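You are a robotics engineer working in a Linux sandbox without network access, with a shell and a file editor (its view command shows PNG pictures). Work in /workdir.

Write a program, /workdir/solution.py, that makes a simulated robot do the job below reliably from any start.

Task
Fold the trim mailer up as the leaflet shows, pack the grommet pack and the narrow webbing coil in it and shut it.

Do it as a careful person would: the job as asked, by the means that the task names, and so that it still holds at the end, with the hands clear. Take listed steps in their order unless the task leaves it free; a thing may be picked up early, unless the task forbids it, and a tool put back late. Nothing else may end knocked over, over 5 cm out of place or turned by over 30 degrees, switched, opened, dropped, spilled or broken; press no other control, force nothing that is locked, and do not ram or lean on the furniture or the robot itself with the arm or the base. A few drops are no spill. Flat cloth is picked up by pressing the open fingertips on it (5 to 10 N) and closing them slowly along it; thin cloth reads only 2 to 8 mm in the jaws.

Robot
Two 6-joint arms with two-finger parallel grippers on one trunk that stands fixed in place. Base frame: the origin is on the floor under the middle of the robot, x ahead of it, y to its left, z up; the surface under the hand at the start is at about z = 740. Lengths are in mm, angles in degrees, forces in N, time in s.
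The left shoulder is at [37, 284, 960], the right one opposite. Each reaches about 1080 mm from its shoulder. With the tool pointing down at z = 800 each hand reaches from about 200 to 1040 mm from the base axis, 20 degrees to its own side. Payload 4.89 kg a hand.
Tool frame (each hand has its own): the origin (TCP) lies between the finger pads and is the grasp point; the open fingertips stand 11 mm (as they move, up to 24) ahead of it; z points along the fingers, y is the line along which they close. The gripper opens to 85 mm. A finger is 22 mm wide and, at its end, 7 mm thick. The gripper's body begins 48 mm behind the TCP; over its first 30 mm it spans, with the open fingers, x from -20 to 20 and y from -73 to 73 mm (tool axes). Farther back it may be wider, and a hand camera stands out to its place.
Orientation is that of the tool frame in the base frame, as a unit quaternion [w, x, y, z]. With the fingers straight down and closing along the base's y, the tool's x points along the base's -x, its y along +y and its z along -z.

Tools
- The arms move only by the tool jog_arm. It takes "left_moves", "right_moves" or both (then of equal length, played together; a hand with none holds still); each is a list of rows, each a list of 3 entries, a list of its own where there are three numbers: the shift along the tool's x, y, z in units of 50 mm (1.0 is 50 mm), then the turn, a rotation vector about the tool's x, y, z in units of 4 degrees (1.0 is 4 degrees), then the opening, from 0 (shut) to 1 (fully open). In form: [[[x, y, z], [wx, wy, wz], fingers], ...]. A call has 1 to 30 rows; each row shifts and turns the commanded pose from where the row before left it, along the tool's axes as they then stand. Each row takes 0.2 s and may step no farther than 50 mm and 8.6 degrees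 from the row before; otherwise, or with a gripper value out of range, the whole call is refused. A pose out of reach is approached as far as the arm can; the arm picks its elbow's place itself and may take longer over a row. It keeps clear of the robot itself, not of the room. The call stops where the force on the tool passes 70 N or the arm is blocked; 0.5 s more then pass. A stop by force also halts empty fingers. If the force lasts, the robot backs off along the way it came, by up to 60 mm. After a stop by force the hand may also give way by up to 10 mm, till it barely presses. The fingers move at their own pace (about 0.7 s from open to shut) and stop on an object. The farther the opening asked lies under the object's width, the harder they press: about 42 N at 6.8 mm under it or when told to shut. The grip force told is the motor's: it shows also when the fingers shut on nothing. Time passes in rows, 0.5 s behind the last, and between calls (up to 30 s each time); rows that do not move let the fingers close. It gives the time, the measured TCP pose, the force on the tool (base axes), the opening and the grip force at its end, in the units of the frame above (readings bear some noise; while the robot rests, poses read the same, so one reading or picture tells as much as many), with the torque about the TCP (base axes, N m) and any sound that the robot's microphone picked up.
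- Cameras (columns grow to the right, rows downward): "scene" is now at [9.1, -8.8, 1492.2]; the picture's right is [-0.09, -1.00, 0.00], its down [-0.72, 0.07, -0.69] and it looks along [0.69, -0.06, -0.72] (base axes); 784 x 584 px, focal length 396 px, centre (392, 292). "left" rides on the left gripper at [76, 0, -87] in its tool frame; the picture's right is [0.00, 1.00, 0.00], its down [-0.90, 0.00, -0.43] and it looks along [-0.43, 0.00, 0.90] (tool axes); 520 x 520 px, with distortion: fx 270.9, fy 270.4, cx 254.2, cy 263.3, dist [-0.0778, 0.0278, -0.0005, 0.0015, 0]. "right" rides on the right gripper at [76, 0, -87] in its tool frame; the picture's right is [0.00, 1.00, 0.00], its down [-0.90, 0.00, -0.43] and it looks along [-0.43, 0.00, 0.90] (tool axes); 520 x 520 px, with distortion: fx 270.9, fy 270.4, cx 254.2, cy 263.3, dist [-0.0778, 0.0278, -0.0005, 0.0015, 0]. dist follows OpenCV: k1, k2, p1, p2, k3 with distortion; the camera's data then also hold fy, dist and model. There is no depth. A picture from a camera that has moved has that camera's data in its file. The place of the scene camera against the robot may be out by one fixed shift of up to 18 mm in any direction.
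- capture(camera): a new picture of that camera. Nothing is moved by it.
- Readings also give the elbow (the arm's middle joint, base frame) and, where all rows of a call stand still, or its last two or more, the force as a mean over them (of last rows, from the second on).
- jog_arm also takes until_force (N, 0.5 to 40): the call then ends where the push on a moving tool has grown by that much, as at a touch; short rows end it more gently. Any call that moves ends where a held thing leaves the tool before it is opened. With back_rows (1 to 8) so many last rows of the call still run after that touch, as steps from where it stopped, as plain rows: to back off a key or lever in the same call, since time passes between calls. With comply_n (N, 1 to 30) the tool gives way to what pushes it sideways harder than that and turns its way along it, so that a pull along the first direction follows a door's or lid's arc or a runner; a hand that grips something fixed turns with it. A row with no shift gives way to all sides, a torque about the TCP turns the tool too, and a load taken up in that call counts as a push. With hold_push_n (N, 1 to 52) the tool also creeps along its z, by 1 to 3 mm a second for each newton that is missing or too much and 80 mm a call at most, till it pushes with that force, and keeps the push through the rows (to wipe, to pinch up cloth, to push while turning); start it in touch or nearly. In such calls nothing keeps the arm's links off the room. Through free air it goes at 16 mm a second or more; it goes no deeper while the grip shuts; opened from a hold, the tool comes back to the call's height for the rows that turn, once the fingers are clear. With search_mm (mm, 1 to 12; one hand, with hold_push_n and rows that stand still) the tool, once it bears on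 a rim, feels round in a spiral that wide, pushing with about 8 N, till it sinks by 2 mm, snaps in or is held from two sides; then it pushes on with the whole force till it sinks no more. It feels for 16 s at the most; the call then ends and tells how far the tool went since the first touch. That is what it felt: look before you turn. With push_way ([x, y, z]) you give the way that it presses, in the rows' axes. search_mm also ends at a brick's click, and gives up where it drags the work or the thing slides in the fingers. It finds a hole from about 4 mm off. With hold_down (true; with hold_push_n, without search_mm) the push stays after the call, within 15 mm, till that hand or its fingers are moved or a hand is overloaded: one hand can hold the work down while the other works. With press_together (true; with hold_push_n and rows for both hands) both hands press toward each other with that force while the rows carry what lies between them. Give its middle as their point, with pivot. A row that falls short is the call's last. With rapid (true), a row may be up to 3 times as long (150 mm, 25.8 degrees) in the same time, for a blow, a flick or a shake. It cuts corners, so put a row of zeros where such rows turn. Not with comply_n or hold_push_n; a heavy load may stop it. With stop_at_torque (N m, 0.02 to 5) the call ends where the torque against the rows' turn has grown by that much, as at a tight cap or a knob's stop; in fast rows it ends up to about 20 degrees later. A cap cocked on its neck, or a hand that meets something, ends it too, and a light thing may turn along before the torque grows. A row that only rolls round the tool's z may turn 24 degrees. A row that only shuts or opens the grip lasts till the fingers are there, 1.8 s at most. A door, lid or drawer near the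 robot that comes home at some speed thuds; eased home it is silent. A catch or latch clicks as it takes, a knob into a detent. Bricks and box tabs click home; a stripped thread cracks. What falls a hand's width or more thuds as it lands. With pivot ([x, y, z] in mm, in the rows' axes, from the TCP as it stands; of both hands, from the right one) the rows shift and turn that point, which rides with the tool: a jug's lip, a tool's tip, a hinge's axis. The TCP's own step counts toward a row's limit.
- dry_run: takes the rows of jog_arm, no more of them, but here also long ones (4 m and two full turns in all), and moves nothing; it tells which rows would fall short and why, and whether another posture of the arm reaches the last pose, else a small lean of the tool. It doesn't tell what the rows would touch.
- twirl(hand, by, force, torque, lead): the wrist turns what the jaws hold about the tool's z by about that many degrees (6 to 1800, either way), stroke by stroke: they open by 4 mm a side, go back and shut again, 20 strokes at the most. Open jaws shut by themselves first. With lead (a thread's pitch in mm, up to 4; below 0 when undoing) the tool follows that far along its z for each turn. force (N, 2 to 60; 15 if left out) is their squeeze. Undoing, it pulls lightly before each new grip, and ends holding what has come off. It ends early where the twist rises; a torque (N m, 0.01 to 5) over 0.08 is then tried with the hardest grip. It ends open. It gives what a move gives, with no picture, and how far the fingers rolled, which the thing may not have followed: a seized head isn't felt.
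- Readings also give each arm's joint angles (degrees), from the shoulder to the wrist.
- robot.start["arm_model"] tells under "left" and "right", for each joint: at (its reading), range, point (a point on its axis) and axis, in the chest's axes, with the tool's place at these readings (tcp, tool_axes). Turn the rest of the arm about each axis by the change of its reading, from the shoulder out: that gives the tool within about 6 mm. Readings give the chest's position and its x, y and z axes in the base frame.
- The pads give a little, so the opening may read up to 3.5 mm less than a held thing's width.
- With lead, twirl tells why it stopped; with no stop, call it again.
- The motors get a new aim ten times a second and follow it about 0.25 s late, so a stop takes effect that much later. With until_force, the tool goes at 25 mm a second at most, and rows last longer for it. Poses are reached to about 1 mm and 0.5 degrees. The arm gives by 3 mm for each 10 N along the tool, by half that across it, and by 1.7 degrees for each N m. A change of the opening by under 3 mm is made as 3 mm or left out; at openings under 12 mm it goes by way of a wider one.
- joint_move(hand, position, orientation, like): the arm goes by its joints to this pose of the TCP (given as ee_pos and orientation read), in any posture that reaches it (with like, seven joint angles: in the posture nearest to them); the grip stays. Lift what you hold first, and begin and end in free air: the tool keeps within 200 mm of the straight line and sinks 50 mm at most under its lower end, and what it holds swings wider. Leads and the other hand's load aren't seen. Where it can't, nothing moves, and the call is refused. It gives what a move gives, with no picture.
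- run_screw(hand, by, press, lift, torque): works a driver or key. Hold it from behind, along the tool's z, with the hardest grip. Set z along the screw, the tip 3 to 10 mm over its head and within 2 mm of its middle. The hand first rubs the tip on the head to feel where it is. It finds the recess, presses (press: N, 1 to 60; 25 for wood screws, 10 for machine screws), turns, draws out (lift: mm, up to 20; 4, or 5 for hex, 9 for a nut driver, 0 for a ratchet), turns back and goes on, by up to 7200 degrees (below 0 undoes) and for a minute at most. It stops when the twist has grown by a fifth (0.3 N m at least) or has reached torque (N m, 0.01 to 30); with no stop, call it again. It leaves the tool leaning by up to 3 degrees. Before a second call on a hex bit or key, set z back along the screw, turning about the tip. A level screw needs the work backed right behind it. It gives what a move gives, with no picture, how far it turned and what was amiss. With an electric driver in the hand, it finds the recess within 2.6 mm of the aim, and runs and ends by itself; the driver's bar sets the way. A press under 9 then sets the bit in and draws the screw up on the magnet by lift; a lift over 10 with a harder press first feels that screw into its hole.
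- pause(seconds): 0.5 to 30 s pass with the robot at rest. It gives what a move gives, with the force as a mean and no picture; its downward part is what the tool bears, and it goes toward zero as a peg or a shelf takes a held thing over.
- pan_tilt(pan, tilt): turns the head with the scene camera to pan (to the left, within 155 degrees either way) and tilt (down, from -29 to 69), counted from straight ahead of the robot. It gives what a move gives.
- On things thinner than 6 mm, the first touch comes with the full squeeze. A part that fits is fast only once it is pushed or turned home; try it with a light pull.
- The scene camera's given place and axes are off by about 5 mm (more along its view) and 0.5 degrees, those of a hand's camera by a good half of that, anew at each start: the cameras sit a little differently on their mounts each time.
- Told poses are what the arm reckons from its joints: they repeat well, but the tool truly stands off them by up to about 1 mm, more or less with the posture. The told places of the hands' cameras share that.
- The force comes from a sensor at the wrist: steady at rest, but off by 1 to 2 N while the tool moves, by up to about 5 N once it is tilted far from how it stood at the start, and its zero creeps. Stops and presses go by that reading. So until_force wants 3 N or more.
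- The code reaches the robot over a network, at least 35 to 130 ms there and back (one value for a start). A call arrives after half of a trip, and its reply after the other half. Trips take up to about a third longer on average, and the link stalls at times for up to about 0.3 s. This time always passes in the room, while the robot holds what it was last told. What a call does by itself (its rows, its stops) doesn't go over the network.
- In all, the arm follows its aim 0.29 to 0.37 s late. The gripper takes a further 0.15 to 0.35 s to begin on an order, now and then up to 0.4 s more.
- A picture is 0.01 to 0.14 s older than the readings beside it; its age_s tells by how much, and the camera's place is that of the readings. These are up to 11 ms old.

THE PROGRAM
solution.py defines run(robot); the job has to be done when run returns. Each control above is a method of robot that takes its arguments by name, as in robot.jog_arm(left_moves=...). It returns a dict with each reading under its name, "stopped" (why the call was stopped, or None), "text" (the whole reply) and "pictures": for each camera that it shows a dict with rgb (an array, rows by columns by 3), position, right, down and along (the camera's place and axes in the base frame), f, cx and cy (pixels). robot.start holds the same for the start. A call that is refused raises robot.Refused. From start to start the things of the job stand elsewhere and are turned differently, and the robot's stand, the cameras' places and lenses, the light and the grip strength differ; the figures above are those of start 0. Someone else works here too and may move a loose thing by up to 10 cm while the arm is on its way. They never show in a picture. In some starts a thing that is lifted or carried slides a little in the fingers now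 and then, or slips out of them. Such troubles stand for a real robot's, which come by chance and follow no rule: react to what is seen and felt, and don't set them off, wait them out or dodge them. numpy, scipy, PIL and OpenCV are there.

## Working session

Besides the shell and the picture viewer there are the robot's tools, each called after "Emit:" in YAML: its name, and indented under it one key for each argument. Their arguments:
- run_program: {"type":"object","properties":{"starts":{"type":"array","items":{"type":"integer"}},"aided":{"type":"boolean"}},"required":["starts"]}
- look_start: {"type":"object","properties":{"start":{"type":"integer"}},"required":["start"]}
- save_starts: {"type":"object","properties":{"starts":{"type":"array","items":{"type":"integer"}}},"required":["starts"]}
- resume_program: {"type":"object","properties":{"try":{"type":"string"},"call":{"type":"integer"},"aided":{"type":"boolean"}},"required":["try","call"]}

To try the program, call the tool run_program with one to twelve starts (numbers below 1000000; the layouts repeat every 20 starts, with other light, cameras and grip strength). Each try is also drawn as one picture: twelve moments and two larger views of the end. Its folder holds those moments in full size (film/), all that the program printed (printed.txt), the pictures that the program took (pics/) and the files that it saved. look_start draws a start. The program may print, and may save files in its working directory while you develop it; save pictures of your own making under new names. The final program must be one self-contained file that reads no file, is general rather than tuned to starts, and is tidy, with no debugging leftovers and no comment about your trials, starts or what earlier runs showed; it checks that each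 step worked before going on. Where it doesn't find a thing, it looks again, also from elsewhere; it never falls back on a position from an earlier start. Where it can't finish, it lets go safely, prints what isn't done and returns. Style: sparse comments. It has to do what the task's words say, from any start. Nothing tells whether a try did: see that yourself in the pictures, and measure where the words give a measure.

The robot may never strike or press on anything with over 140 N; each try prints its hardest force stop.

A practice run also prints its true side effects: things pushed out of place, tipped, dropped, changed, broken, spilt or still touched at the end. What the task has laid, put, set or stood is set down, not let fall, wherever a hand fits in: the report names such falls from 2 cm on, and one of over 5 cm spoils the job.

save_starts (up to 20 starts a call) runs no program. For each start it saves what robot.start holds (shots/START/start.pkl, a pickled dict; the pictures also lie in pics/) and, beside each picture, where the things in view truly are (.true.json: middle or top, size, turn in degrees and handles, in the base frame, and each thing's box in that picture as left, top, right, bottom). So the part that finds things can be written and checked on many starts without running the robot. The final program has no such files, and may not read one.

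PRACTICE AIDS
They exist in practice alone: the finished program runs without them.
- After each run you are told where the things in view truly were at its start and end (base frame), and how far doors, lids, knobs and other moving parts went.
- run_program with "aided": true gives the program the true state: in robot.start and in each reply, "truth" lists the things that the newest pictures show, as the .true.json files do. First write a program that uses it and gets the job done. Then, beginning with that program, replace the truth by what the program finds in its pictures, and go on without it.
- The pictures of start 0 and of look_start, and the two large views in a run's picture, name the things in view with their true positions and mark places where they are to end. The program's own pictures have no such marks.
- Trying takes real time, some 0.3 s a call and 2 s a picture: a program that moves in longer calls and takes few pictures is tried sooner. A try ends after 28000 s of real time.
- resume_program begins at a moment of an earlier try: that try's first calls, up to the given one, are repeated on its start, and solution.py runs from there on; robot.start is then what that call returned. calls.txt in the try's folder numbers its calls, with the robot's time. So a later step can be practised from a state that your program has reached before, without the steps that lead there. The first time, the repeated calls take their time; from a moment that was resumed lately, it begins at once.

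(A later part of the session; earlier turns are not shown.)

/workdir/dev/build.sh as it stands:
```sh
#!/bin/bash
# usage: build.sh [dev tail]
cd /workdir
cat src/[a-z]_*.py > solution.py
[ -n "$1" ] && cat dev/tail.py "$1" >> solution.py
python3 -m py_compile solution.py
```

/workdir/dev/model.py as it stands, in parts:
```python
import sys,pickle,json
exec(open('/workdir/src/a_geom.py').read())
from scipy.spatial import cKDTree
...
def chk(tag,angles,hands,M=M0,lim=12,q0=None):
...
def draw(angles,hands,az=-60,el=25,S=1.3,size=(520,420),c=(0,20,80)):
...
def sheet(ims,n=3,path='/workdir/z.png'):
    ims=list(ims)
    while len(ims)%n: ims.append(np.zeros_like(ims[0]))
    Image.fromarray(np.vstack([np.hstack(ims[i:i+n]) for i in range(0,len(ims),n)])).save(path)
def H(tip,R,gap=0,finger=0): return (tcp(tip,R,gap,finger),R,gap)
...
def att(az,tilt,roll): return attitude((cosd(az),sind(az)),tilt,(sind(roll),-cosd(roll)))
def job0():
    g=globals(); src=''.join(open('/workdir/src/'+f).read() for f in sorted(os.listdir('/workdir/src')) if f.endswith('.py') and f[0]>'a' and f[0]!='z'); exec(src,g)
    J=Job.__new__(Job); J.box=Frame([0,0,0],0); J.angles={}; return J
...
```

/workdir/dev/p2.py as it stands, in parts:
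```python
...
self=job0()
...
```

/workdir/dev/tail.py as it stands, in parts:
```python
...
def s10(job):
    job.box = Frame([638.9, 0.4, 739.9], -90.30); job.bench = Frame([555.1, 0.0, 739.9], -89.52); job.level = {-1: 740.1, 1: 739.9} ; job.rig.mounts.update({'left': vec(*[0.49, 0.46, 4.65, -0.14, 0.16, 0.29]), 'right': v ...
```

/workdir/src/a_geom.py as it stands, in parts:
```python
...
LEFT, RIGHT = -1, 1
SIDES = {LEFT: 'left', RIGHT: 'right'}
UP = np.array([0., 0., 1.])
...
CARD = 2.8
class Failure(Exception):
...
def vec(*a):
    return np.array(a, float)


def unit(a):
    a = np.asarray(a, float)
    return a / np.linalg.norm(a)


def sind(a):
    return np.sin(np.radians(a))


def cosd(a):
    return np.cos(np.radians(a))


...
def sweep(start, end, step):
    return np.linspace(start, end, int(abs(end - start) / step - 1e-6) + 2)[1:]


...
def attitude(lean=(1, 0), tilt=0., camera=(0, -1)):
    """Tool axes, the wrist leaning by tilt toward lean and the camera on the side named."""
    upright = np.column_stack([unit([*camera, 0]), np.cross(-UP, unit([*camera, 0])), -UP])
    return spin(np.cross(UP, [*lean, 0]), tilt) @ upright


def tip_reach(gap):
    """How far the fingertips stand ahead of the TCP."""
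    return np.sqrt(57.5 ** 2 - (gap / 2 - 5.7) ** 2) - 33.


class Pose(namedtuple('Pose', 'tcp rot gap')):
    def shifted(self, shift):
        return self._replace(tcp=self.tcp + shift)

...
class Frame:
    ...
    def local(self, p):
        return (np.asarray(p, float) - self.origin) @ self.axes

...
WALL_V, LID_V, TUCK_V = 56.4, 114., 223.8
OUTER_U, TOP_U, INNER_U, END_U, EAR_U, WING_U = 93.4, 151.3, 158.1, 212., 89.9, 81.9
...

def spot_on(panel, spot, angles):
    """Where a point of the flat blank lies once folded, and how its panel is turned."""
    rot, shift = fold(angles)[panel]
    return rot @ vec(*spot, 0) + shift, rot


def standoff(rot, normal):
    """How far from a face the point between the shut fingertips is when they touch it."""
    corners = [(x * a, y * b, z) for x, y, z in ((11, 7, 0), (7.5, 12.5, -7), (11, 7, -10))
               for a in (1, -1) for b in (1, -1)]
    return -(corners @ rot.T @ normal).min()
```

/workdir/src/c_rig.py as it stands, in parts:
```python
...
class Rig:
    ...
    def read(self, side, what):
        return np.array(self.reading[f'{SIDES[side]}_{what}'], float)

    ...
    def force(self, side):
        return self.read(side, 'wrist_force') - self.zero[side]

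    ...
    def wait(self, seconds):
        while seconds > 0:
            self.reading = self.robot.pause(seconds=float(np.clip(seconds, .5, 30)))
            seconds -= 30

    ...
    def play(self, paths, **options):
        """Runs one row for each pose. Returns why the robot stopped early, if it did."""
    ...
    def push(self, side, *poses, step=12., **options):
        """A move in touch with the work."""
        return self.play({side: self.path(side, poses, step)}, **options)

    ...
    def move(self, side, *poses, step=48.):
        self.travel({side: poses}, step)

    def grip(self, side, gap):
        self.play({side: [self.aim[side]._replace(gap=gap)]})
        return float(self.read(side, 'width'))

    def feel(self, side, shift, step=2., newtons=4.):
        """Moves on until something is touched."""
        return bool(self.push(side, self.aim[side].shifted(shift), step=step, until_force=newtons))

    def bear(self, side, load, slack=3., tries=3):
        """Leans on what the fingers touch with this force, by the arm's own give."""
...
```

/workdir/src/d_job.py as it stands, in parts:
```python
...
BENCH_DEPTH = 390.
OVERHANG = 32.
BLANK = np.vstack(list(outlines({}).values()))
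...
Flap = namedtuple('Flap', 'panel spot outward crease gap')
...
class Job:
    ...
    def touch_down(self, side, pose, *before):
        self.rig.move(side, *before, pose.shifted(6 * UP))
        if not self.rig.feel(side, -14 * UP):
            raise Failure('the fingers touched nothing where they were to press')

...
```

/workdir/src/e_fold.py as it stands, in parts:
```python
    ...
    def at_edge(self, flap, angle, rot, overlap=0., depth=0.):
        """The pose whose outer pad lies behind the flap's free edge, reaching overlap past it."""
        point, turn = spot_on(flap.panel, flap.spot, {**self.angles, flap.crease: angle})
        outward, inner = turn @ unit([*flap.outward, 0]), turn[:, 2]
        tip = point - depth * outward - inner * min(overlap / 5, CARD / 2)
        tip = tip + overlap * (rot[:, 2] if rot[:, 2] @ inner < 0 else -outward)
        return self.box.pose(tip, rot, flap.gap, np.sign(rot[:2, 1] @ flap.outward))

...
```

View /workdir/start0/pics/000_scene.png

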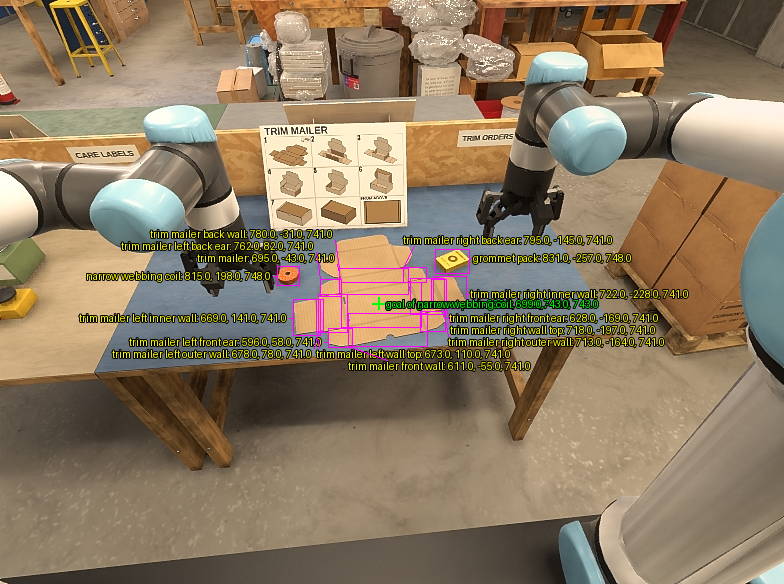

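```bash
cd /workdir
cat > dev/e1.py <<'E'

@guarded
def run(job, rig):
    s10(job)
    flap = Flap(('wing', RIGHT), (111, 206.4), (.33, .94), 'back', 60.)
    r1 = attitude(flap.outward, 12, (.94, -.33)); r2 = attitude(flap.outward, 25, (.94, -.33))
    job.note('start', RIGHT)
    rig.push(RIGHT, *[job.at_edge(flap, a, r1, depth=2.) for a in sweep(45, 12, 8)], job.at_edge(flap, 10, r1, depth=-12), step=25.)
    job.note('released', RIGHT)
    rig.move(RIGHT, job.at_edge(flap, 6.5, r2, 14, -10))
    def pose(a):
        return job.at_edge(flap, a, r2, np.interp(a, (45, 90), (14, 22)), np.interp(a, (45, 70), (1.5, 0)))
    for a0, a1 in ((6, 12), (12, 25), (25, 50), (50, 80), (80, 110), (110, 132), (132, 142), (142, 148)):
        rig.push(RIGHT, *map(pose, sweep(a0, a1, 6)), step=20.)
        job.note('back %d' % a1, RIGHT)
    if rig.force(RIGHT) @ rig.force(RIGHT) < 1: return
    for k in range(3):
        rig.wait(30)
        job.note('waited', RIGHT)
        rig.push(RIGHT, *map(pose, sweep(148, 70, 10)), step=30.)
        job.note('rest')
        if k < 2:
            rig.push(RIGHT, *map(pose, sweep(70, 148, 8)), step=25.)
E
cat > dev/t5.py <<'E'
exec(open('/workdir/dev/model.py').read())
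J=job0()
flap = Flap(('wing', RIGHT), (111, 206.4), (.33, .94), 'back', 60.)
r2 = attitude(flap.outward, 25, (.94, -.33))
rot=attitude((0,-1),58); Lh=H((10,-40,CARD+standoff(rot,UP)),rot)
for a in (6.5,25,50,80,110,132,148):
    p=J.at_edge(flap, a, r2, np.interp(a, (45, 90), (14, 22)), 0)
    b=min(a-7,135) if a>20 else a
    chk(str(a),{'back':b,'lid':(a-b)*1.6},{LEFT:Lh,RIGHT:tuple(p)})
E
python3 dev/t5.py; dev/build.sh dev/e1.py
```

```text
6.5 L[base:padL -0, front:padL 5] low camera -5 q[40, 110, 217, 123, 24] | R[wingR:padL -1] low couplerL 33 q[10, 25, 76, 78, -63] | hands 190 arms 207
25 L[base:padL -0, front:padL 5] low camera -5 q[40, 110, 217, 123, 24] | R[wingR:padL -1] low couplerL 80 q[10, 29, 75, 78, -63] | hands 188 arms 230
50 L[base:padL -0, front:padL 5] low camera -5 q[40, 110, 217, 123, 24] | R[wingR:padL -1] low couplerL 131 q[10, 42, 77, 78, -63] | hands 179 arms 212
80 L[base:padL -0, front:padL 5] low camera -5 q[40, 110, 217, 123, 24] | R[lid:padL 11, wingR:padL -1] low couplerL 159 q[12, 60, 83, 77, -61] | hands 143 arms 203
110 L[base:padL -0, front:padL 5] low camera -5 q[40, 110, 217, 123, 24] | R[lid:padL 11, tuck:linkR -1, wingR:padL -1] low couplerL 152 q[13, 75, 91, 77, -60] | hands 84 arms 181
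132 L[base:padL -0, front:padL 5] low camera -5 q[40, 110, 217, 123, 24] | R[lid:padL 10, tuck:padR -1, wingR:padL -1] low couplerL 127 q[14, 85, 98, 77, -60] | hands 49 arms 138
148 L[base:padL -0, front:padL 5, tuck:body -1] low camera -5 q[40, 110, 217, 123, 24] | R[lid:padL 10, tuck:padR 0, wingR:padL -1] low couplerL 100 q[14, 91, 103, 77, -59] | hands 27 arms 107
```

```bash
cd /workdir; python3 - <<'E'
s=open('dev/e1.py').read()
s=s.replace("r2 = attitude(flap.outward, 25, (.94, -.33))","r2 = attitude((0, 1), 25, (1, 0))")
s=s.replace("    rig.move(RIGHT, job.at_edge(flap, 6.5","    flap = flap._replace(spot=(113, 209.5), outward=(0, 1))\n    rig.move(RIGHT, job.at_edge(flap, 6.5")
s=s.replace("(132, 142), (142, 148)","(132, 138), (138, 143)").replace("148","143")
open('dev/e1.py','w').write(s)
s=open('dev/t5.py').read()
s=s.replace("(111, 206.4), (.33, .94)","(113, 209.5), (0, 1)").replace("(.94, -.33)","(1,0)").replace("148","143")
open('dev/t5.py','w').write(s)
E
python3 dev/t5.py; dev/build.sh dev/e1.py
```

```text
6.5 L[base:padL -0, front:padL 5] low camera -5 q[40, 110, 217, 123, 24] | R[wingR:padL -0] low couplerL 34 q[11, 10, 65, 85, -80] | hands 196 arms 165
25 L[base:padL -0, front:padL 5] low camera -5 q[40, 110, 217, 123, 24] | R[wingR:padL 0] low couplerL 81 q[11, 18, 66, 85, -80] | hands 194 arms 201
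50 L[base:padL -0, front:padL 5] low camera -5 q[40, 110, 217, 123, 24] | R[wingR:padL 0] low couplerL 133 q[12, 35, 71, 85, -79] | hands 187 arms 207
80 L[base:padL -0, front:padL 5] low camera -5 q[40, 110, 217, 123, 24] | R[wingR:padL -1] low couplerL 161 q[13, 55, 78, 85, -78] | hands 149 arms 197
110 L[base:padL -0, front:padL 5] low camera -5 q[40, 110, 217, 123, 24] | R[wingR:padL -1] low couplerL 154 q[14, 72, 86, 84, -77] | hands 98 arms 184
132 L[base:padL -0, front:padL 5] low camera -5 q[40, 110, 217, 123, 24] | R[wingR:padL -1] low couplerL 129 q[15, 82, 93, 84, -76] | hands 66 arms 140
143 L[base:padL -0, front:padL 5, tuck:block -1] low camera -5 q[40, 110, 217, 123, 24] | R[wingR:padL -1] low couplerL 110 q[15, 86, 96, 84, -76] | hands 48 arms 118
```

Emit:
resume_program:
  try: "018_start10"
  call: 30
  aided: true

```text
start 10: the program ran to its end; ended at 163 s after 18 calls; force stops 0; side effects: to box is still touched; picture: runs/019_start10/film.png
truly, at the start (base frame, mm): trim mailer middle [726.0, 7.0, 741.0], turned -100.0 degrees; grommet pack middle [918.0, -275.0, 748.0], turned -109.0 degrees; trim mailer inside top [730.0, 6.0, 743.0], turned -100.0 degrees; narrow webbing coil middle [861.0, 225.0, 748.0], turned -125.0 degrees; trim mailer left inner wall middle [757.0, 191.0, 741.0], turned to 0.0 degrees (shut 90.0, open 0.0); trim mailer left wall top middle [752.0, 159.0, 741.0], turned to 0.0 degrees (shut 90.0, open 0.0); trim mailer left front ear middle [662.0, 134.0, 741.0], turned to -0.0 degrees (shut 90.0, open 0.0); trim mailer left outer wall middle [746.0, 128.0, 741.0], turned to -0.0 degrees (shut 90.0, open 0.0); trim mailer left back ear middle [828.0, 106.0, 741.0], turned to 0.0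 degrees (shut 90.0, open 0.0); trim mailer right inner wall middle [695.0, -177.0, 741.0], turned to 0.0 degrees (shut 90.0, open 0.0); trim mailer front wall middle [642.0, 21.0, 741.0], turned to 0.0 degrees (shut 90.0, open 0.0); trim mailer right wall top middle [700.0, -146.0, 741.0], turned to 0.0 degrees (shut 90.0, open 0.0); trim mailer right outer wall middle [705.0, -114.0, 741.0], turned to -0.0 degrees (shut 90.0, open 0.0); trim mailer left lid wing middle [911.0, 80.0, 741.0], turned to 0.0 degrees (shut 90.0, open 0.0); trim mailer right front ear middle [624.0, -92.0, 741.0], turned to -0.0 degrees (shut 90.0, open 0.0); trim mailer back wall middle [810.0, -8.0, 741.0], turned to -0.0 degrees (shut 90.0, open 0.0)
truly, at the end (base frame, mm): trim mailer middle [639.0, 0.0, 741.0], turned -91.0 degrees; grommet pack middle [918.0, -275.0, 748.0], turned -109.0 degrees; trim mailer inside top [643.0, 0.0, 743.0], turned -91.0 degrees; narrow webbing coil middle [861.0, 225.0, 748.0], turned -125.0 degrees; trim mailer front wall middle [554.0, 1.0, 742.0], turned to 0.1 degrees (shut 90.0, open 0.0); trim mailer right lid wing middle [714.0, -104.0, 854.0], turned to 1.5 degrees (shut 90.0, open 0.0); trim mailer right front ear middle [554.0, -114.0, 742.0], turned to 0.0 degrees (shut 90.0, open 0.0); trim mailer tuck flap middle [729.0, -1.0, 932.0], turned to 0.0 degrees (shut 90.0, open 0.0); trim mailer back wall middle [701.0, 0.0, 770.0], turned to 79.2 degrees (shut 90.0, open 0.0); trim mailer lid middle [716.0, -1.0, 853.0], turned to 1.3 degrees (shut 90.0, open 0.0); trim mailer right outer wall middle [638.0, -122.0, 742.0], turned to 0.1 degrees (shut 90.0, open 0.0); trim mailer left front ear middle [556.0, 116.0, 742.0], turned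 to 0.0 degrees (shut 90.0, open 0.0); trim mailer right back ear middle [700.0, -115.0, 769.0], turned to -1.1 degrees (shut 90.0, open 0.0); trim mailer left outer wall middle [640.0, 123.0, 742.0], turned to 0.0 degrees (shut 90.0, open 0.0); trim mailer right wall top middle [638.0, -155.0, 742.0], turned to 0.0 degrees (shut 90.0, open 0.0); trim mailer left back ear middle [702.0, 114.0, 769.0], turned to -1.1 degrees (shut 90.0, open 0.0)
truly, parts that move: trim mailer left inner wall turns from 90 (shut) to 0 (open) degrees: 0 at the start, 0 to 0 on the way, 0 at the end; trim mailer left wall top turns from 90 (shut) to 0 (open) degrees: 0 at the start, 0 to 0 on the way, 0 at the end; trim mailer left front ear turns from 90 (shut) to 0 (open) degrees: -0 at the start, -0 to -0 on the way, 0 at the end; trim mailer left outer wall turns from 90 (shut) to 0 (open) degrees: -0 at the start, -0 to -0 on the way, 0 at the end; trim mailer left back ear turns from 90 (shut) to 0 (open) degrees: 0 at the start, -1.2 to 0.1 on the way, -1.1 at the end; trim mailer right inner wall turns from 90 (shut) to 0 (open) degrees: 0 at the start, 0 to 0 on the way, 0 at the end; trim mailer front wall turns from 90 (shut) to 0 (open) degrees: 0 at the start, 0 to 0.1 on the way, 0.1 at the end; trim mailer right wall top turns from 90 (shut) to 0 (open) degrees: 0 at the start, 0 to 0 on the way, 0 at the end
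 43.6 start | B=34 lid=14 Rlidwg=7 | 639,0 y-90 | L(-3,-2,32) R(2,6,2) [102.  134.1 112.4]  
 46.4 released | B=7 | 639,0 y-90 | L(-3,-2,32) R(-0,0,0) [104.2 186.2  34.3]  
 48.6 back 12 | B=12 | 639,0 y-90 | L(-2,-2,32) R(1,7,1) [114.9 174.3  33.2]  
 50.0 back 25 | B=22 lid=5 Rlidwg=2 | 639,0 y-90 | L(-2,-2,32) R(2,2,1) [115.  162.9  64.8]  
 51.7 back 50 | B=42 lid=11 Rlidwg=5 | 639,0 y-90 | L(-3,-2,32) R(2,2,0) [114.1 122.5 116.1]  
 53.5 back 80 | B=73 lid=10 Rlidwg=5 | 639,0 y-90 | L(-3,-2,32) R(0,2,1) [114.   54.3 145. ]  
 55.2 back 110 | B=104 lid=8 Rlidwg=5 | 639,0 y-90 | L(-2,-2,32) R(-0,1,0) [114.3 -13.4 138.8]  
 56.7 back 132 | B=126 lid=8 Rlidwg=5 | 639,0 y-90 | L(-2,-2,32) R(-1,0,1) [114.8 -56.5 113.5]  
 57.6 back 138 | B=132 lid=8 Rlidwg=5 | 639,0 y-90 | L(-2,-2,32) R(0,1,1) [114.8 -67.1 104. ]  
 58.5 back 143 | B=136 lid=10 RBe=-2 Rlidwg=6 | 639,0 y-90 | L(-2,-2,32) R(-0,1,2) [114.8 -73.9  95.7]  
 89.1 waited | B=136 lid=9 RBe=-3 Rlidwg=6 | 639,0 y-90 | L(-2,-1,32) R(0,1,1) [114.9 -74.1  95.6]  
 91.4 rest | B=79 Rlidwg=2 | 639,0 y-90 | L(0,-2,32) R(-0,-1,0)   
124.7 waited | B=136 lid=8 RBe=-4 Rlidwg=5 | 639,0 y-90 | L(0,-1,32) R(-0,1,2) [114.6 -74.1  95.7]  
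127.0 rest | B=79 Rlidwg=2 | 639,0 y-90 | L(-0,-2,32) R(-0,-0,0)   
160.3 waited | B=136 lid=8 RBe=-4 Rlidwg=5 | 639,0 y-91 | L(0,-1,32) R(-0,1,1) [115.  -74.1  96.1]  
162.6 rest | B=79 Rlidwg=2 | 639,0 y-91 | L(-0,-1,32) R(-0,-0,0)
```

```bash
cd /workdir
cat > dev/t6.py <<'E'
exec(open('/workdir/dev/model.py').read())
J=job0()
def face(panel,spot,A,rot):
    p,t=spot_on(panel,spot,A); n=-t[:,2]
    return H(p+n*(CARD/2+standoff(rot,n)),rot)
def holder(u,v,az,tilt,roll):
    rot=att(az,tilt,roll); return H((u,v,CARD+standoff(rot,UP)),rot)
if __name__=='__main__':
  flap=Flap('front',(35,-113),(0,-1),'front',40.)
  for hp in ((-38,8,215,13,0),(-40,8,205,15,0)):
    Lh=holder(*hp); print(hp)
    J.angles={'back':79}
    r=attitude((0,-1),35,(1,0))
    for a in (0,45,90,120,145):
        chk('front %d'%a,{'back':79,'front':a},{LEFT:Lh,RIGHT:tuple(J.at_edge(flap,a,r,14))})
    for e in (0,45,90,130,165):
        A={'back':79,'front':79,('back ear',RIGHT):e,('back ear',LEFT):90,('front ear',LEFT):90}
        chk('bear %d'%e,A,{LEFT:Lh,RIGHT:face(('back ear',RIGHT),(126,56.4+22),A,att(np.interp(e,(0,90),(10,-20)),50,np.interp(e,(0,90),(10,-20))))})
    for e in (0,45,90,130,165):
        A={'back':79,'front':79,('back ear',RIGHT):90,('front ear',RIGHT):e}
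        chk('fear %d'%e,A,{LEFT:Lh,RIGHT:face(('front ear',RIGHT),(126,-56.4-22),A,att(0,20,0))})
E
python3 dev/t6.py
```

```text
(-38, 8, 215, 13, 0)
front 0 L[base:padR 0] low followerR 39 q[19, 100, 150, 82, 20] | R[front:padR -1] low followerR 9 q[34, 120, 192, 109, -61] | hands 41 arms 97
front 45 L[base:padR 0] low followerR 39 q[19, 100, 150, 82, 20] | R[front:padR 0] low followerR 49 q[33, 119, 186, 108, -62] | hands 25 arms 75
front 90 L[base:padR 0] low followerR 39 q[19, 100, 150, 82, 20] | R[front:padR 0] low followerR 64 q[31, 115, 182, 107, -64] | hands 23 arms 53
front 120 L[base:padR 0, front:linkR 9] low followerR 39 q[19, 100, 150, 82, 20] | R[front:padR 0] low followerR 59 q[30, 113, 182, 107, -65] | hands 9 arms 43
front 145 L[base:padR 0, front:padR 2] low followerR 39 q[19, 100, 150, 82, 20] | R[front:padR -0] low followerR 47 q[29, 111, 182, 106, -65] | hands 9 arms 34
bear 0 L[base:padR 0, front earL:couplerR 3, back earL:couplerR 5] low followerR 39 q[19, 100, 150, 82, 20] | R[back earR:padR 0] low couplerL 27 q[-3, 90, 122, 42, -20] | hands 148 arms 215
bear 45 L[base:padR 0, front earL:couplerR 3, back earL:couplerR 5] low followerR 39 q[19, 100, 150, 82, 20] | R[back earR:padR -0] low couplerL 32 q[-4, 106, 150, 40, 1] | hands 134 arms 201
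bear 90 L[base:padR 0, front earL:couplerR 3, back earL:couplerR 5] low followerR 39 q[19, 100, 150, 82, 20] | R[back earR:padR 0] low couplerL 36 q[-1, 115, 180, 44, 29] | hands 106 arms 166
bear 130 L[base:padR 0, front earL:couplerR 3, back earL:couplerR 5] low followerR 39 q[19, 100, 150, 82, 20] | R[back earR:padR -0] low couplerL 36 q[2, 113, 182, 45, 32] | hands 80 arms 140
bear 165 L[base:padR 0, front earL:couplerR 3, back earL:couplerR 5] low followerR 39 q[19, 100, 150, 82, 20] | R[back:padR 9, back earR:padR 0] low couplerL 33 q[4, 110, 182, 45, 34] | hands 66 arms 126
fear 0 L[base:padR 0] low followerR 39 q[19, 100, 150, 82, 20] | R[front earR:padL -1] low followerL 52 q[8, 118, 149, 70, 8] | hands 103 arms 155
fear 45 L[base:padR 0] low followerR 39 q[19, 100, 150, 82, 20] | R[front earR:backingR -0] low followerL 58 q[7, 113, 146, 70, 8] | hands 95 arms 149
fear 90 L[base:padR 0] low followerR 39 q[19, 100, 150, 82, 20] | R[front earR:backingR -0] low followerL 62 q[10, 108, 144, 70, 10] | hands 71 arms 122
fear 130 L[base:padR 0] low followerR 39 q[19, 100, 150, 82, 20] | R[front earR:padR -0] low followerL 62 q[12, 106, 144, 70, 13] | hands 48 arms 98
fear 165 L[base:padR 0] low followerR 39 q[19, 100, 150, 82, 20] | R[front:linkL 8, front earR:padR 0] low followerL 59 q[14, 107, 146, 71, 15] | hands 31 arms 82
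(-40, 8, 205, 15, 0)
front 0 L[base:padR 0] low followerR 39 q[18, 100, 151, 79, 19] | R[front:padR -1] low followerR 9 q[34, 120, 192, 109, -61] | hands 48 arms 103
front 45 L[base:padR 0] low followerR 39 q[18, 100, 151, 79, 19] | R[front:padR 0] low followerR 49 q[33, 119, 186, 108, -62] | hands 33 arms 85
front 90 L[base:padR 0] low followerR 39 q[18, 100, 151, 79, 19] | R[front:padR 0] low followerR 64 q[31, 115, 182, 107, -64] | hands 28 arms 64
front 120 L[base:padR 0, front:linkR 10] low followerR 39 q[18, 100, 151, 79, 19] | R[front:padR 0] low followerR 59 q[30, 113, 182, 107, -65] | hands 16 arms 52
front 145 L[base:padR 0, front:padR 2, front earL:couplerR 12] low followerR 39 q[18, 100, 151, 79, 19] | R[front:padR -0] low followerR 47 q[29, 111, 182, 106, -65] | hands 16 arms 43
bear 0 L[base:padR 0, front earL:couplerR 1, back earL:couplerR 0] low followerR 39 q[18, 100, 151, 79, 19] | R[back earR:padR 0] low couplerL 27 q[-3, 90, 122, 42, -20] | hands 153 arms 222
bear 45 L[base:padR 0, front earL:couplerR 1, back earL:couplerR 0] low followerR 39 q[18, 100, 151, 79, 19] | R[back earR:padR -0] low couplerL 32 q[-4, 106, 150, 40, 1] | hands 141 arms 208
bear 90 L[base:padR 0, front earL:couplerR 1, back earL:couplerR 0] low followerR 39 q[18, 100, 151, 79, 19] | R[back earR:padR 0] low couplerL 36 q[-1, 115, 180, 44, 29] | hands 112 arms 174
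bear 130 L[base:padR 0, front earL:couplerR 1, back earL:couplerR 0] low followerR 39 q[18, 100, 151, 79, 19] | R[back earR:padR -0] low couplerL 36 q[2, 113, 182, 45, 32] | hands 87 arms 148
bear 165 L[base:padR 0, front earL:couplerR 1, back earL:couplerR 0] low followerR 39 q[18, 100, 151, 79, 19] | R[back:padR 9, back earR:padR 0] low couplerL 33 q[4, 110, 182, 45, 34] | hands 73 arms 134
fear 0 L[base:padR 0] low followerR 39 q[18, 100, 151, 79, 19] | R[front earR:padL -1] low followerL 52 q[8, 118, 149, 70, 8] | hands 109 arms 164
fear 45 L[base:padR 0] low followerR 39 q[18, 100, 151, 79, 19] | R[front earR:backingR -0] low followerL 58 q[7, 113, 146, 70, 8] | hands 102 arms 157
fear 90 L[base:padR 0] low followerR 39 q[18, 100, 151, 79, 19] | R[front earR:backingR -0] low followerL 62 q[10, 108, 144, 70, 10] | hands 77 arms 130
fear 130 L[base:padR 0] low followerR 39 q[18, 100, 151, 79, 19] | R[front earR:padR -0] low followerL 62 q[12, 106, 144, 70, 13] | hands 55 arms 107
fear 165 L[base:padR 0] low followerR 39 q[18, 100, 151, 79, 19] | R[front:linkL 8, front earR:padR 0] low followerL 59 q[14, 107, 146, 71, 15] | hands 38 arms 90
```

```bash
cd /workdir; python3 - <<'E'
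s=open('src/a_geom.py').read()
old=s[s.index('def standoff'):]
new='''def standoff(rot, normal, finger=0):
    """How far from a face the tip of one pad, or of both when shut, is as the finger touches it."""
    corners = [(x * a, y * b, z) for x, y, z in ((11, 7, 0), (7.5, 12.5, -7), (11, 7, -10))
               for a in (1, -1) for b in ((0, finger) if finger else (1, -1))]
    return -(corners @ rot.T @ normal).min()
'''
s=s.replace(old,new).replace("\n\n\n\ndef spot_on","\n\n\ndef spot_on")
s=s.replace('''def tip_reach''','''def leaning(side, tilt, toward=0., roll=None):
    """The wrist leaning out to one side, swung toward the back by toward; the camera in front."""
    roll = toward if roll is None else roll
    return attitude((side * cosd(toward), sind(toward)), tilt, (side * sind(roll), -cosd(roll)))


def tip_reach''')
open('src/a_geom.py','w').write(s)
E
cat > src/e_fold.py <<'E'

    # ------------------------------------------------------------ creasing

    def standby(self, side):
        return self.box.pose((side * 240, -40, 150), leaning(side, 15))

    def hold(self, side, spot, rot, newtons=32., over=110.):
        """Pins the floor of the mailer to the bench."""
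        pose = self.box.pose((*spot, CARD + standoff(rot, UP)), rot)
        self.touch_down(side, pose, pose.shifted(over * UP))
        rig = self.rig
        rig.bear(side, -newtons * UP, slack=4., tries=2)
        rig.play({side: [rig.aim[side]] * 3}, hold_push_n=newtons, hold_down=True,
                 push_way=(-UP @ rig.aim[side].rot).tolist())
        self.note('held', side)
        if rig.force(side)[2] < newtons * .7:
            raise Failure('the mailer could not be held down')

    def let_go(self, side, rise=110.):
        rig = self.rig
        rig.push(side, rig.aim[side].shifted(rig.pose(side).tcp - rig.aim[side].tcp + 3 * UP), step=5.)
        rig.move(side, rig.aim[side].shifted(rise * UP))

    def at_face(self, panel, spot, angles, rot, gap=0., finger=0, press=0.):
        """The pose whose fingertip touches the outer face of a panel at this spot."""
        point, turn = spot_on(panel, spot, {**self.angles, **angles})
        normal = -turn[:, 2]
        return self.box.pose(point + normal * (CARD / 2 + standoff(rot, normal, finger) - press), rot, gap, finger)

    def at_edge(self, flap, angle, rot, overlap=0., depth=0.):
        """The pose whose outer pad lies behind the flap's free edge, reaching overlap past it."""
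        point, turn = spot_on(flap.panel, flap.spot, {**self.angles, flap.crease: angle})
        outward, inner = turn @ unit([*flap.outward, 0]), turn[:, 2]
        tip = point - depth * outward - inner * min(overlap / 5, CARD / 2)
        tip = tip + overlap * (rot[:, 2] if rot[:, 2] @ inner < 0 else -outward)
        return self.box.pose(tip, rot, flap.gap, np.sign(rot[:2, 1] @ flap.outward))

    def pry(self, side, flap, rot, newtons):
        """Bends a flap up by the friction of one pad on its edge, so that it stays a little off the bench."""
        rig, outward = self.rig, unit([*flap.outward, 0])
        start = self.at_edge(flap, 0, rot, depth=-8)
        self.touch_down(side, start, start.shifted(70 * UP))
        if not rig.feel(side, self.box.axes @ (-16 * outward + .2 * UP), step=1.5):
            raise Failure('the edge of a flap was not felt')
        miss = rig.aim[side].tcp - self.at_edge(flap, 0, rot).tcp
        self.note('edge', side, miss)
        depth, last = 0., 0.
        for angle in (0, 2, 4.5, 8, 13, 20, 30, 45):
            turn = spot_on(flap.panel, flap.spot, {flap.crease: last})[1]
            bearing = rig.force(side) @ self.box.axes @ turn @ outward
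            depth += np.clip(.3 * (newtons * cosd(2 * last) - bearing), -1., 2.)
            rig.push(side, *[self.at_edge(flap, a, rot, depth=depth).shifted(miss)
                             for a in sweep(last, angle, 5)], step=4. + last / 2)
            last = angle
            self.note('pry %d %.1f' % (angle, depth), side)
        rig.push(side, *[self.at_edge(flap, a, rot, depth=depth).shifted(miss) for a in sweep(45, 14, 8)],
                 self.at_edge(flap, 12, rot, depth=-12), step=25.)
        self.note('pried')

    def swing(self, side, flap, rot, start, end, overlap=14.):
        """Carries a flap round its crease on the face of one pad."""
        self.rig.push(side, *[self.at_edge(flap, a, rot, overlap, np.interp(a, (45, 70), (1., 0)))
                              for a in (start, *sweep(start, end, 6))], step=25.)
        self.note('swung %d' % end, side)

    def raise_back(self):
        rig = self.rig
        self.hold(LEFT, (10, -40), attitude((0, -1), 58), over=60.)
        flap = Flap(('wing', RIGHT), (111, 206.4), (.33, .94), 'back', 60.)
        self.pry(RIGHT, flap, attitude(flap.outward, 12, (.94, -.33)), 7.)
        flap, rot = flap._replace(spot=(113, 209.5), outward=(0, 1)), attitude((0, 1), 25, (1, 0))
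        rig.move(RIGHT, self.at_edge(flap, 6.5, rot, 14, -10))
        self.swing(RIGHT, flap, rot, 6.5, 60)
        self.swing(RIGHT, flap, rot, 60, 143, 22.)
        rig.wait(SETTLE)
        self.swing(RIGHT, flap, rot, 143, 75, 22.)
        self.leave_back()

    def leave_back(self):
        rig = self.rig
        rig.move(RIGHT, rig.aim[RIGHT].shifted(self.box.axes @ vec(70, 12, 0)), self.standby(RIGHT))
        self.angles['back'] = 79.
        self.let_go(LEFT, 60.)

    def raise_front(self):
        rig = self.rig
        self.hold(LEFT, (-45, 13), leaning(LEFT, 15, -30, 0))
        flap, rot = Flap('front', (35, -113), (0, -1), 'front', 40.), attitude((0, -1), 35, (1, 0))
        start = self.at_edge(flap, -4, rot, 14, -8)
        rig.move(RIGHT, start.shifted(self.box.axes @ vec(30, -20, 70)), start.shifted(self.box.axes @ vec(0, -5, 15)), start)
        self.swing(RIGHT, flap, rot, -4, 60)
        self.swing(RIGHT, flap, rot, 60, 136)
        self.swing(RIGHT, flap, rot, 136, 142)
        self.swing(RIGHT, flap, rot, 142, 148)
        rig.wait(SETTLE)
        self.note('waited')
        self.swing(RIGHT, flap, rot, 148, 70)
        rig.move(RIGHT, rig.aim[RIGHT].shifted(self.box.axes @ vec(0, -25, 45)))
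        self.angles['front'] = 80.

    def fold_ear(self, side, wall):
        """Sweeps an ear round with the shut fingertips, far enough for it to stay square."""
        rig, ear = self.rig, (wall + ' ear', side)
        spot = side * 126, (WALL_V + 21) * (1 if wall == 'back' else -1)

        def pose(angle, press):
            rot = leaning(side, 50, np.interp(angle, (0, 90), (10, -20))) if wall == 'back' else leaning(side, 20)
            return self.at_face(ear, spot, {ear: angle}, rot, press=press)
        start = pose(0, -14)
        rig.move(side, start.shifted(start.rot[:, 2] * -80), start)
        for a0, a1 in ((0, 90), (90, 150), (150, 170)):
            rig.push(side, *[pose(a, 4 * a / 170) for a in sweep(a0, a1, 15)], step=20.)
            self.note('ear %d' % a1, side)
        rig.push(side, pose(150, -2), pose(150, -2).shifted(55 * UP), step=25.)
        self.angles[ear] = 90.
        self.note('ear left')

    def fold_ears(self, side):
        rig = self.rig
        rig.move(side, self.standby(side))
        self.fold_ear(side, 'back')
        self.fold_ear(side, 'front')
        rig.move(side, self.standby(side))

    def side_flap(self, side):
        return Flap(('inner', side), (side * END_U, 0), (side, 0), ('outer', side), 60.)

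    def raise_side(self, side):
        rig, flap, rot = self.rig, self.side_flap(side), leaning(side, 25)
        self.pry(side, flap, leaning(side, 12), 5.)
        rig.move(side, self.at_edge(flap, 7, rot, 12, -10))
        self.swing(side, flap, rot, 7, 50, 12.)
        self.swing(side, flap, rot, 50, 80, 16.)
        self.swing(side, flap, rot, 80, 100, 16.)
        self.swing(side, flap, rot, 100, 40, 16.)

    def rolling(self, side, outer, bend):
        """The inner finger on the inner wall, bent over this far, and the outer one backing the outer wall."""
        top = min(.7 * bend, 90.)
        angles = {('outer', side): outer, ('top', side): top, ('inner', side): bend - top}
        lean = np.interp(bend, (100, 180), (35, 0))
        rot = leaning(side, lean)
        finger = -side * np.sign(rot[0, 1])
        tip = self.box.local(self.at_face(('inner', side), (side * 195, 0), angles, rot, 56., finger).tip(finger))
        gap = 56. if bend < 80 else min((OUTER_U + CARD / 2 - side * tip[0]) / cosd(lean), 60.)
        return self.box.pose(tip, rot, gap, finger)

    def roll_side(self, side):
        rig = self.rig
        start = self.rolling(side, 42, 0)
        away = self.box.axes @ vec(side * 28, 0, 0)
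        rig.move(side, rig.aim[side].shifted(2.6 * away), start.shifted(away))
        rig.push(side, *[self.rolling(side, a, 0) for a in sweep(42, 90, 10)], step=25.)
        self.note('upright', side)
        for a0, a1 in ((0, 45), (45, 80), (80, 105), (105, 130), (130, 150), (150, 165), (165, 180)):
            rig.push(side, *[self.rolling(side, 90, a) for a in sweep(a0, a1, 6)], step=20.)
            self.note('roll %d' % a1, side, round(rig.aim[side].gap), rig.read(side, 'width'))
        self.note('pinched', side, rig.grip(side, 0))
        rig.grip(side, 30)
        rig.move(side, rig.aim[side].shifted(70 * UP))
        self.angles.update({(name, side): 90. for name in ('outer', 'top', 'inner')})
        self.note('rolled', side, rig.clicks)
E
sed -i 's/^OVERHANG = 32.$/OVERHANG = 32.\nSETTLE = 8./' src/d_job.py
cat > dev/t7.py <<'E'
exec(open('/workdir/dev/t6.py').read().split("if __name__")[0])
for side in (LEFT,):
    rot=leaning(-side,13,-30,0); Lh=H((-side*30,8,CARD+standoff(rot,UP)),rot)
    A={'back':79,'front':79,**{(w+' ear',s):90 for w in('front','back') for s in SIDES}}; J.angles=A
    for a in (0,45,90,100):
        chk('side %d'%a,{**A,('outer',side):a},{-side:Lh,side:tuple(J.at_edge(J.side_flap(side),a,leaning(side,25),14))})
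    ims=[]
    for o,b in ((42,0),(90,0),(90,45),(90,80),(90,105),(90,130),(90,160),(90,180)):
        top=min(.7*b,90); B={**A,('outer',side):o,('top',side):top,('inner',side):b-top}; p=J.rolling(side,o,b)
        chk('roll %d %d g%.0f'%(o,b,p.gap),B,{-side:Lh,side:tuple(p)}); ims.append(draw(B,{-side:Lh,side:tuple(p)},az=-90,el=8,S=1.1,size=(400,300),c=(-60,0,90)))
    sheet(ims,4)
E
python3 dev/t7.py
cat > dev/e1.py <<'E'

@guarded
def run(job, rig):
    s10(job)
    job.leave_back()
    job.raise_front()
    job.fold_ears(RIGHT)
    job.let_go(LEFT)
    rig.move(LEFT, job.standby(LEFT))
    job.hold(RIGHT, (30, 8), leaning(RIGHT, 13, -30, 0))
    job.fold_ears(LEFT)
    job.raise_side(LEFT)
    job.roll_side(LEFT)
E
dev/build.sh dev/e1.py; tail -12 runs/019_start10/calls.txt
```

```text
side 0 R[base:padL 0, front earR:couplerL 8, back earR:couplerL 9] low followerL 39 q[20, 99, 149, 82, 20] | L[outerL:padL 10, topL:padL 10, innerL:padR -1] low couplerR 16 q[0, 110, 146, 65, 0] | hands 133 arms 200
side 45 R[base:padL 0, front earR:couplerL 8, back earR:couplerL 9] low followerL 39 q[20, 99, 149, 82, 20] | L[innerL:padR 0] low couplerR 101 q[3, 106, 136, 65, 3] | hands 96 arms 172
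side 90 R[base:padL 0, front earR:couplerL 8, back earR:couplerL 9] low followerL 39 q[20, 99, 149, 82, 20] | L[innerL:padR 0] low couplerR 135 q[10, 101, 134, 65, 12] | hands 33 arms 103
side 100 R[base:padL 0, front earR:couplerL 8, back earR:couplerL 9] low followerL 39 q[20, 99, 149, 82, 20] | L[innerL:padR 0] low couplerR 134 q[12, 99, 134, 66, 13] | hands 23 arms 86
roll 42 0 g56 R[base:padL 0, front earR:couplerL 8, back earR:couplerL 9] low followerL 39 q[20, 99, 149, 82, 20] | L[innerL:backingL -1] low couplerR 46 q[-7, 111, 139, 55, -8] | hands 162 arms 241
roll 90 0 g56 R[base:padL 0, front earR:couplerL 8, back earR:couplerL 9] low followerL 39 q[20, 99, 149, 82, 20] | L[innerL:backingL -0] low couplerR 91 q[1, 108, 138, 55, 1] | hands 82 arms 169
roll 90 45 g56 R[base:padL 0, front earR:couplerL 8, back earR:couplerL 9] low followerL 39 q[20, 99, 149, 82, 20] | L[innerL:padL -0] low couplerR 81 q[5, 107, 142, 55, 6] | hands 46 arms 133
roll 90 80 g53 R[base:padL 0, front earR:couplerL 8, back earR:couplerL 9] low followerL 39 q[20, 99, 149, 82, 20] | L[front earL:padR 4, back earL:padR 4, outerL:padR 0, topL:padR 11, innerL:padL 0] low couplerR 61 q[6, 106, 145, 55, 7] | hands 36 arms 115
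roll 90 105 g52 R[base:padL 0, front earR:couplerL 8, back earR:couplerL 9] low followerL 39 q[20, 99, 149, 82, 20] | L[front earL:padR 3, back earL:padR 3, outerL:padR -0, innerL:padL -0] low couplerR 47 q[7, 106, 147, 57, 8] | hands 37 arms 109
roll 90 130 g40 R[base:padL 0, front earR:couplerL 8, back earR:couplerL 9] low followerL 39 q[20, 99, 149, 82, 20] | L[front earL:padR 3, back earL:padR 3, outerL:padR -0, innerL:padL -0] low couplerR 53 q[11, 103, 143, 69, 12] | hands 33 arms 93
roll 90 160 g22 R[base:padL 0, front earR:couplerL 8, back earR:couplerL 9] low followerL 39 q[20, 99, 149, 82, 20] | L[front earL:padR 3, back earL:padR 3, outerL:padR -0, topL:padR 6, innerL:padL -0] low followerR 58 q[15, 99, 138, 82, 16] | hands 24 arms 74
roll 90 180 g10 R[base:padL 0, front earR:couplerL 8, back earR:couplerL 9] low followerL 39 q[20, 99, 149, 82, 20] | L[front earL:padL 4, back earL:padL 4, outerL:padR 0, topL:padR 0, innerL:padL 0] low followerL 60 q[18, 95, 133, 90, 18] | hands 13 arms 62
37 55.2 s jog_arm
38 56.7 s jog_arm
39 57.6 s jog_arm
40 58.5 s jog_arm
41 89.1 s pause
42 91.4 s jog_arm
43 94.1 s jog_arm
44 124.7 s pause
45 127.0 s jog_arm
46 129.7 s jog_arm
47 160.3 s pause
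48 162.6 s jog_arm
```

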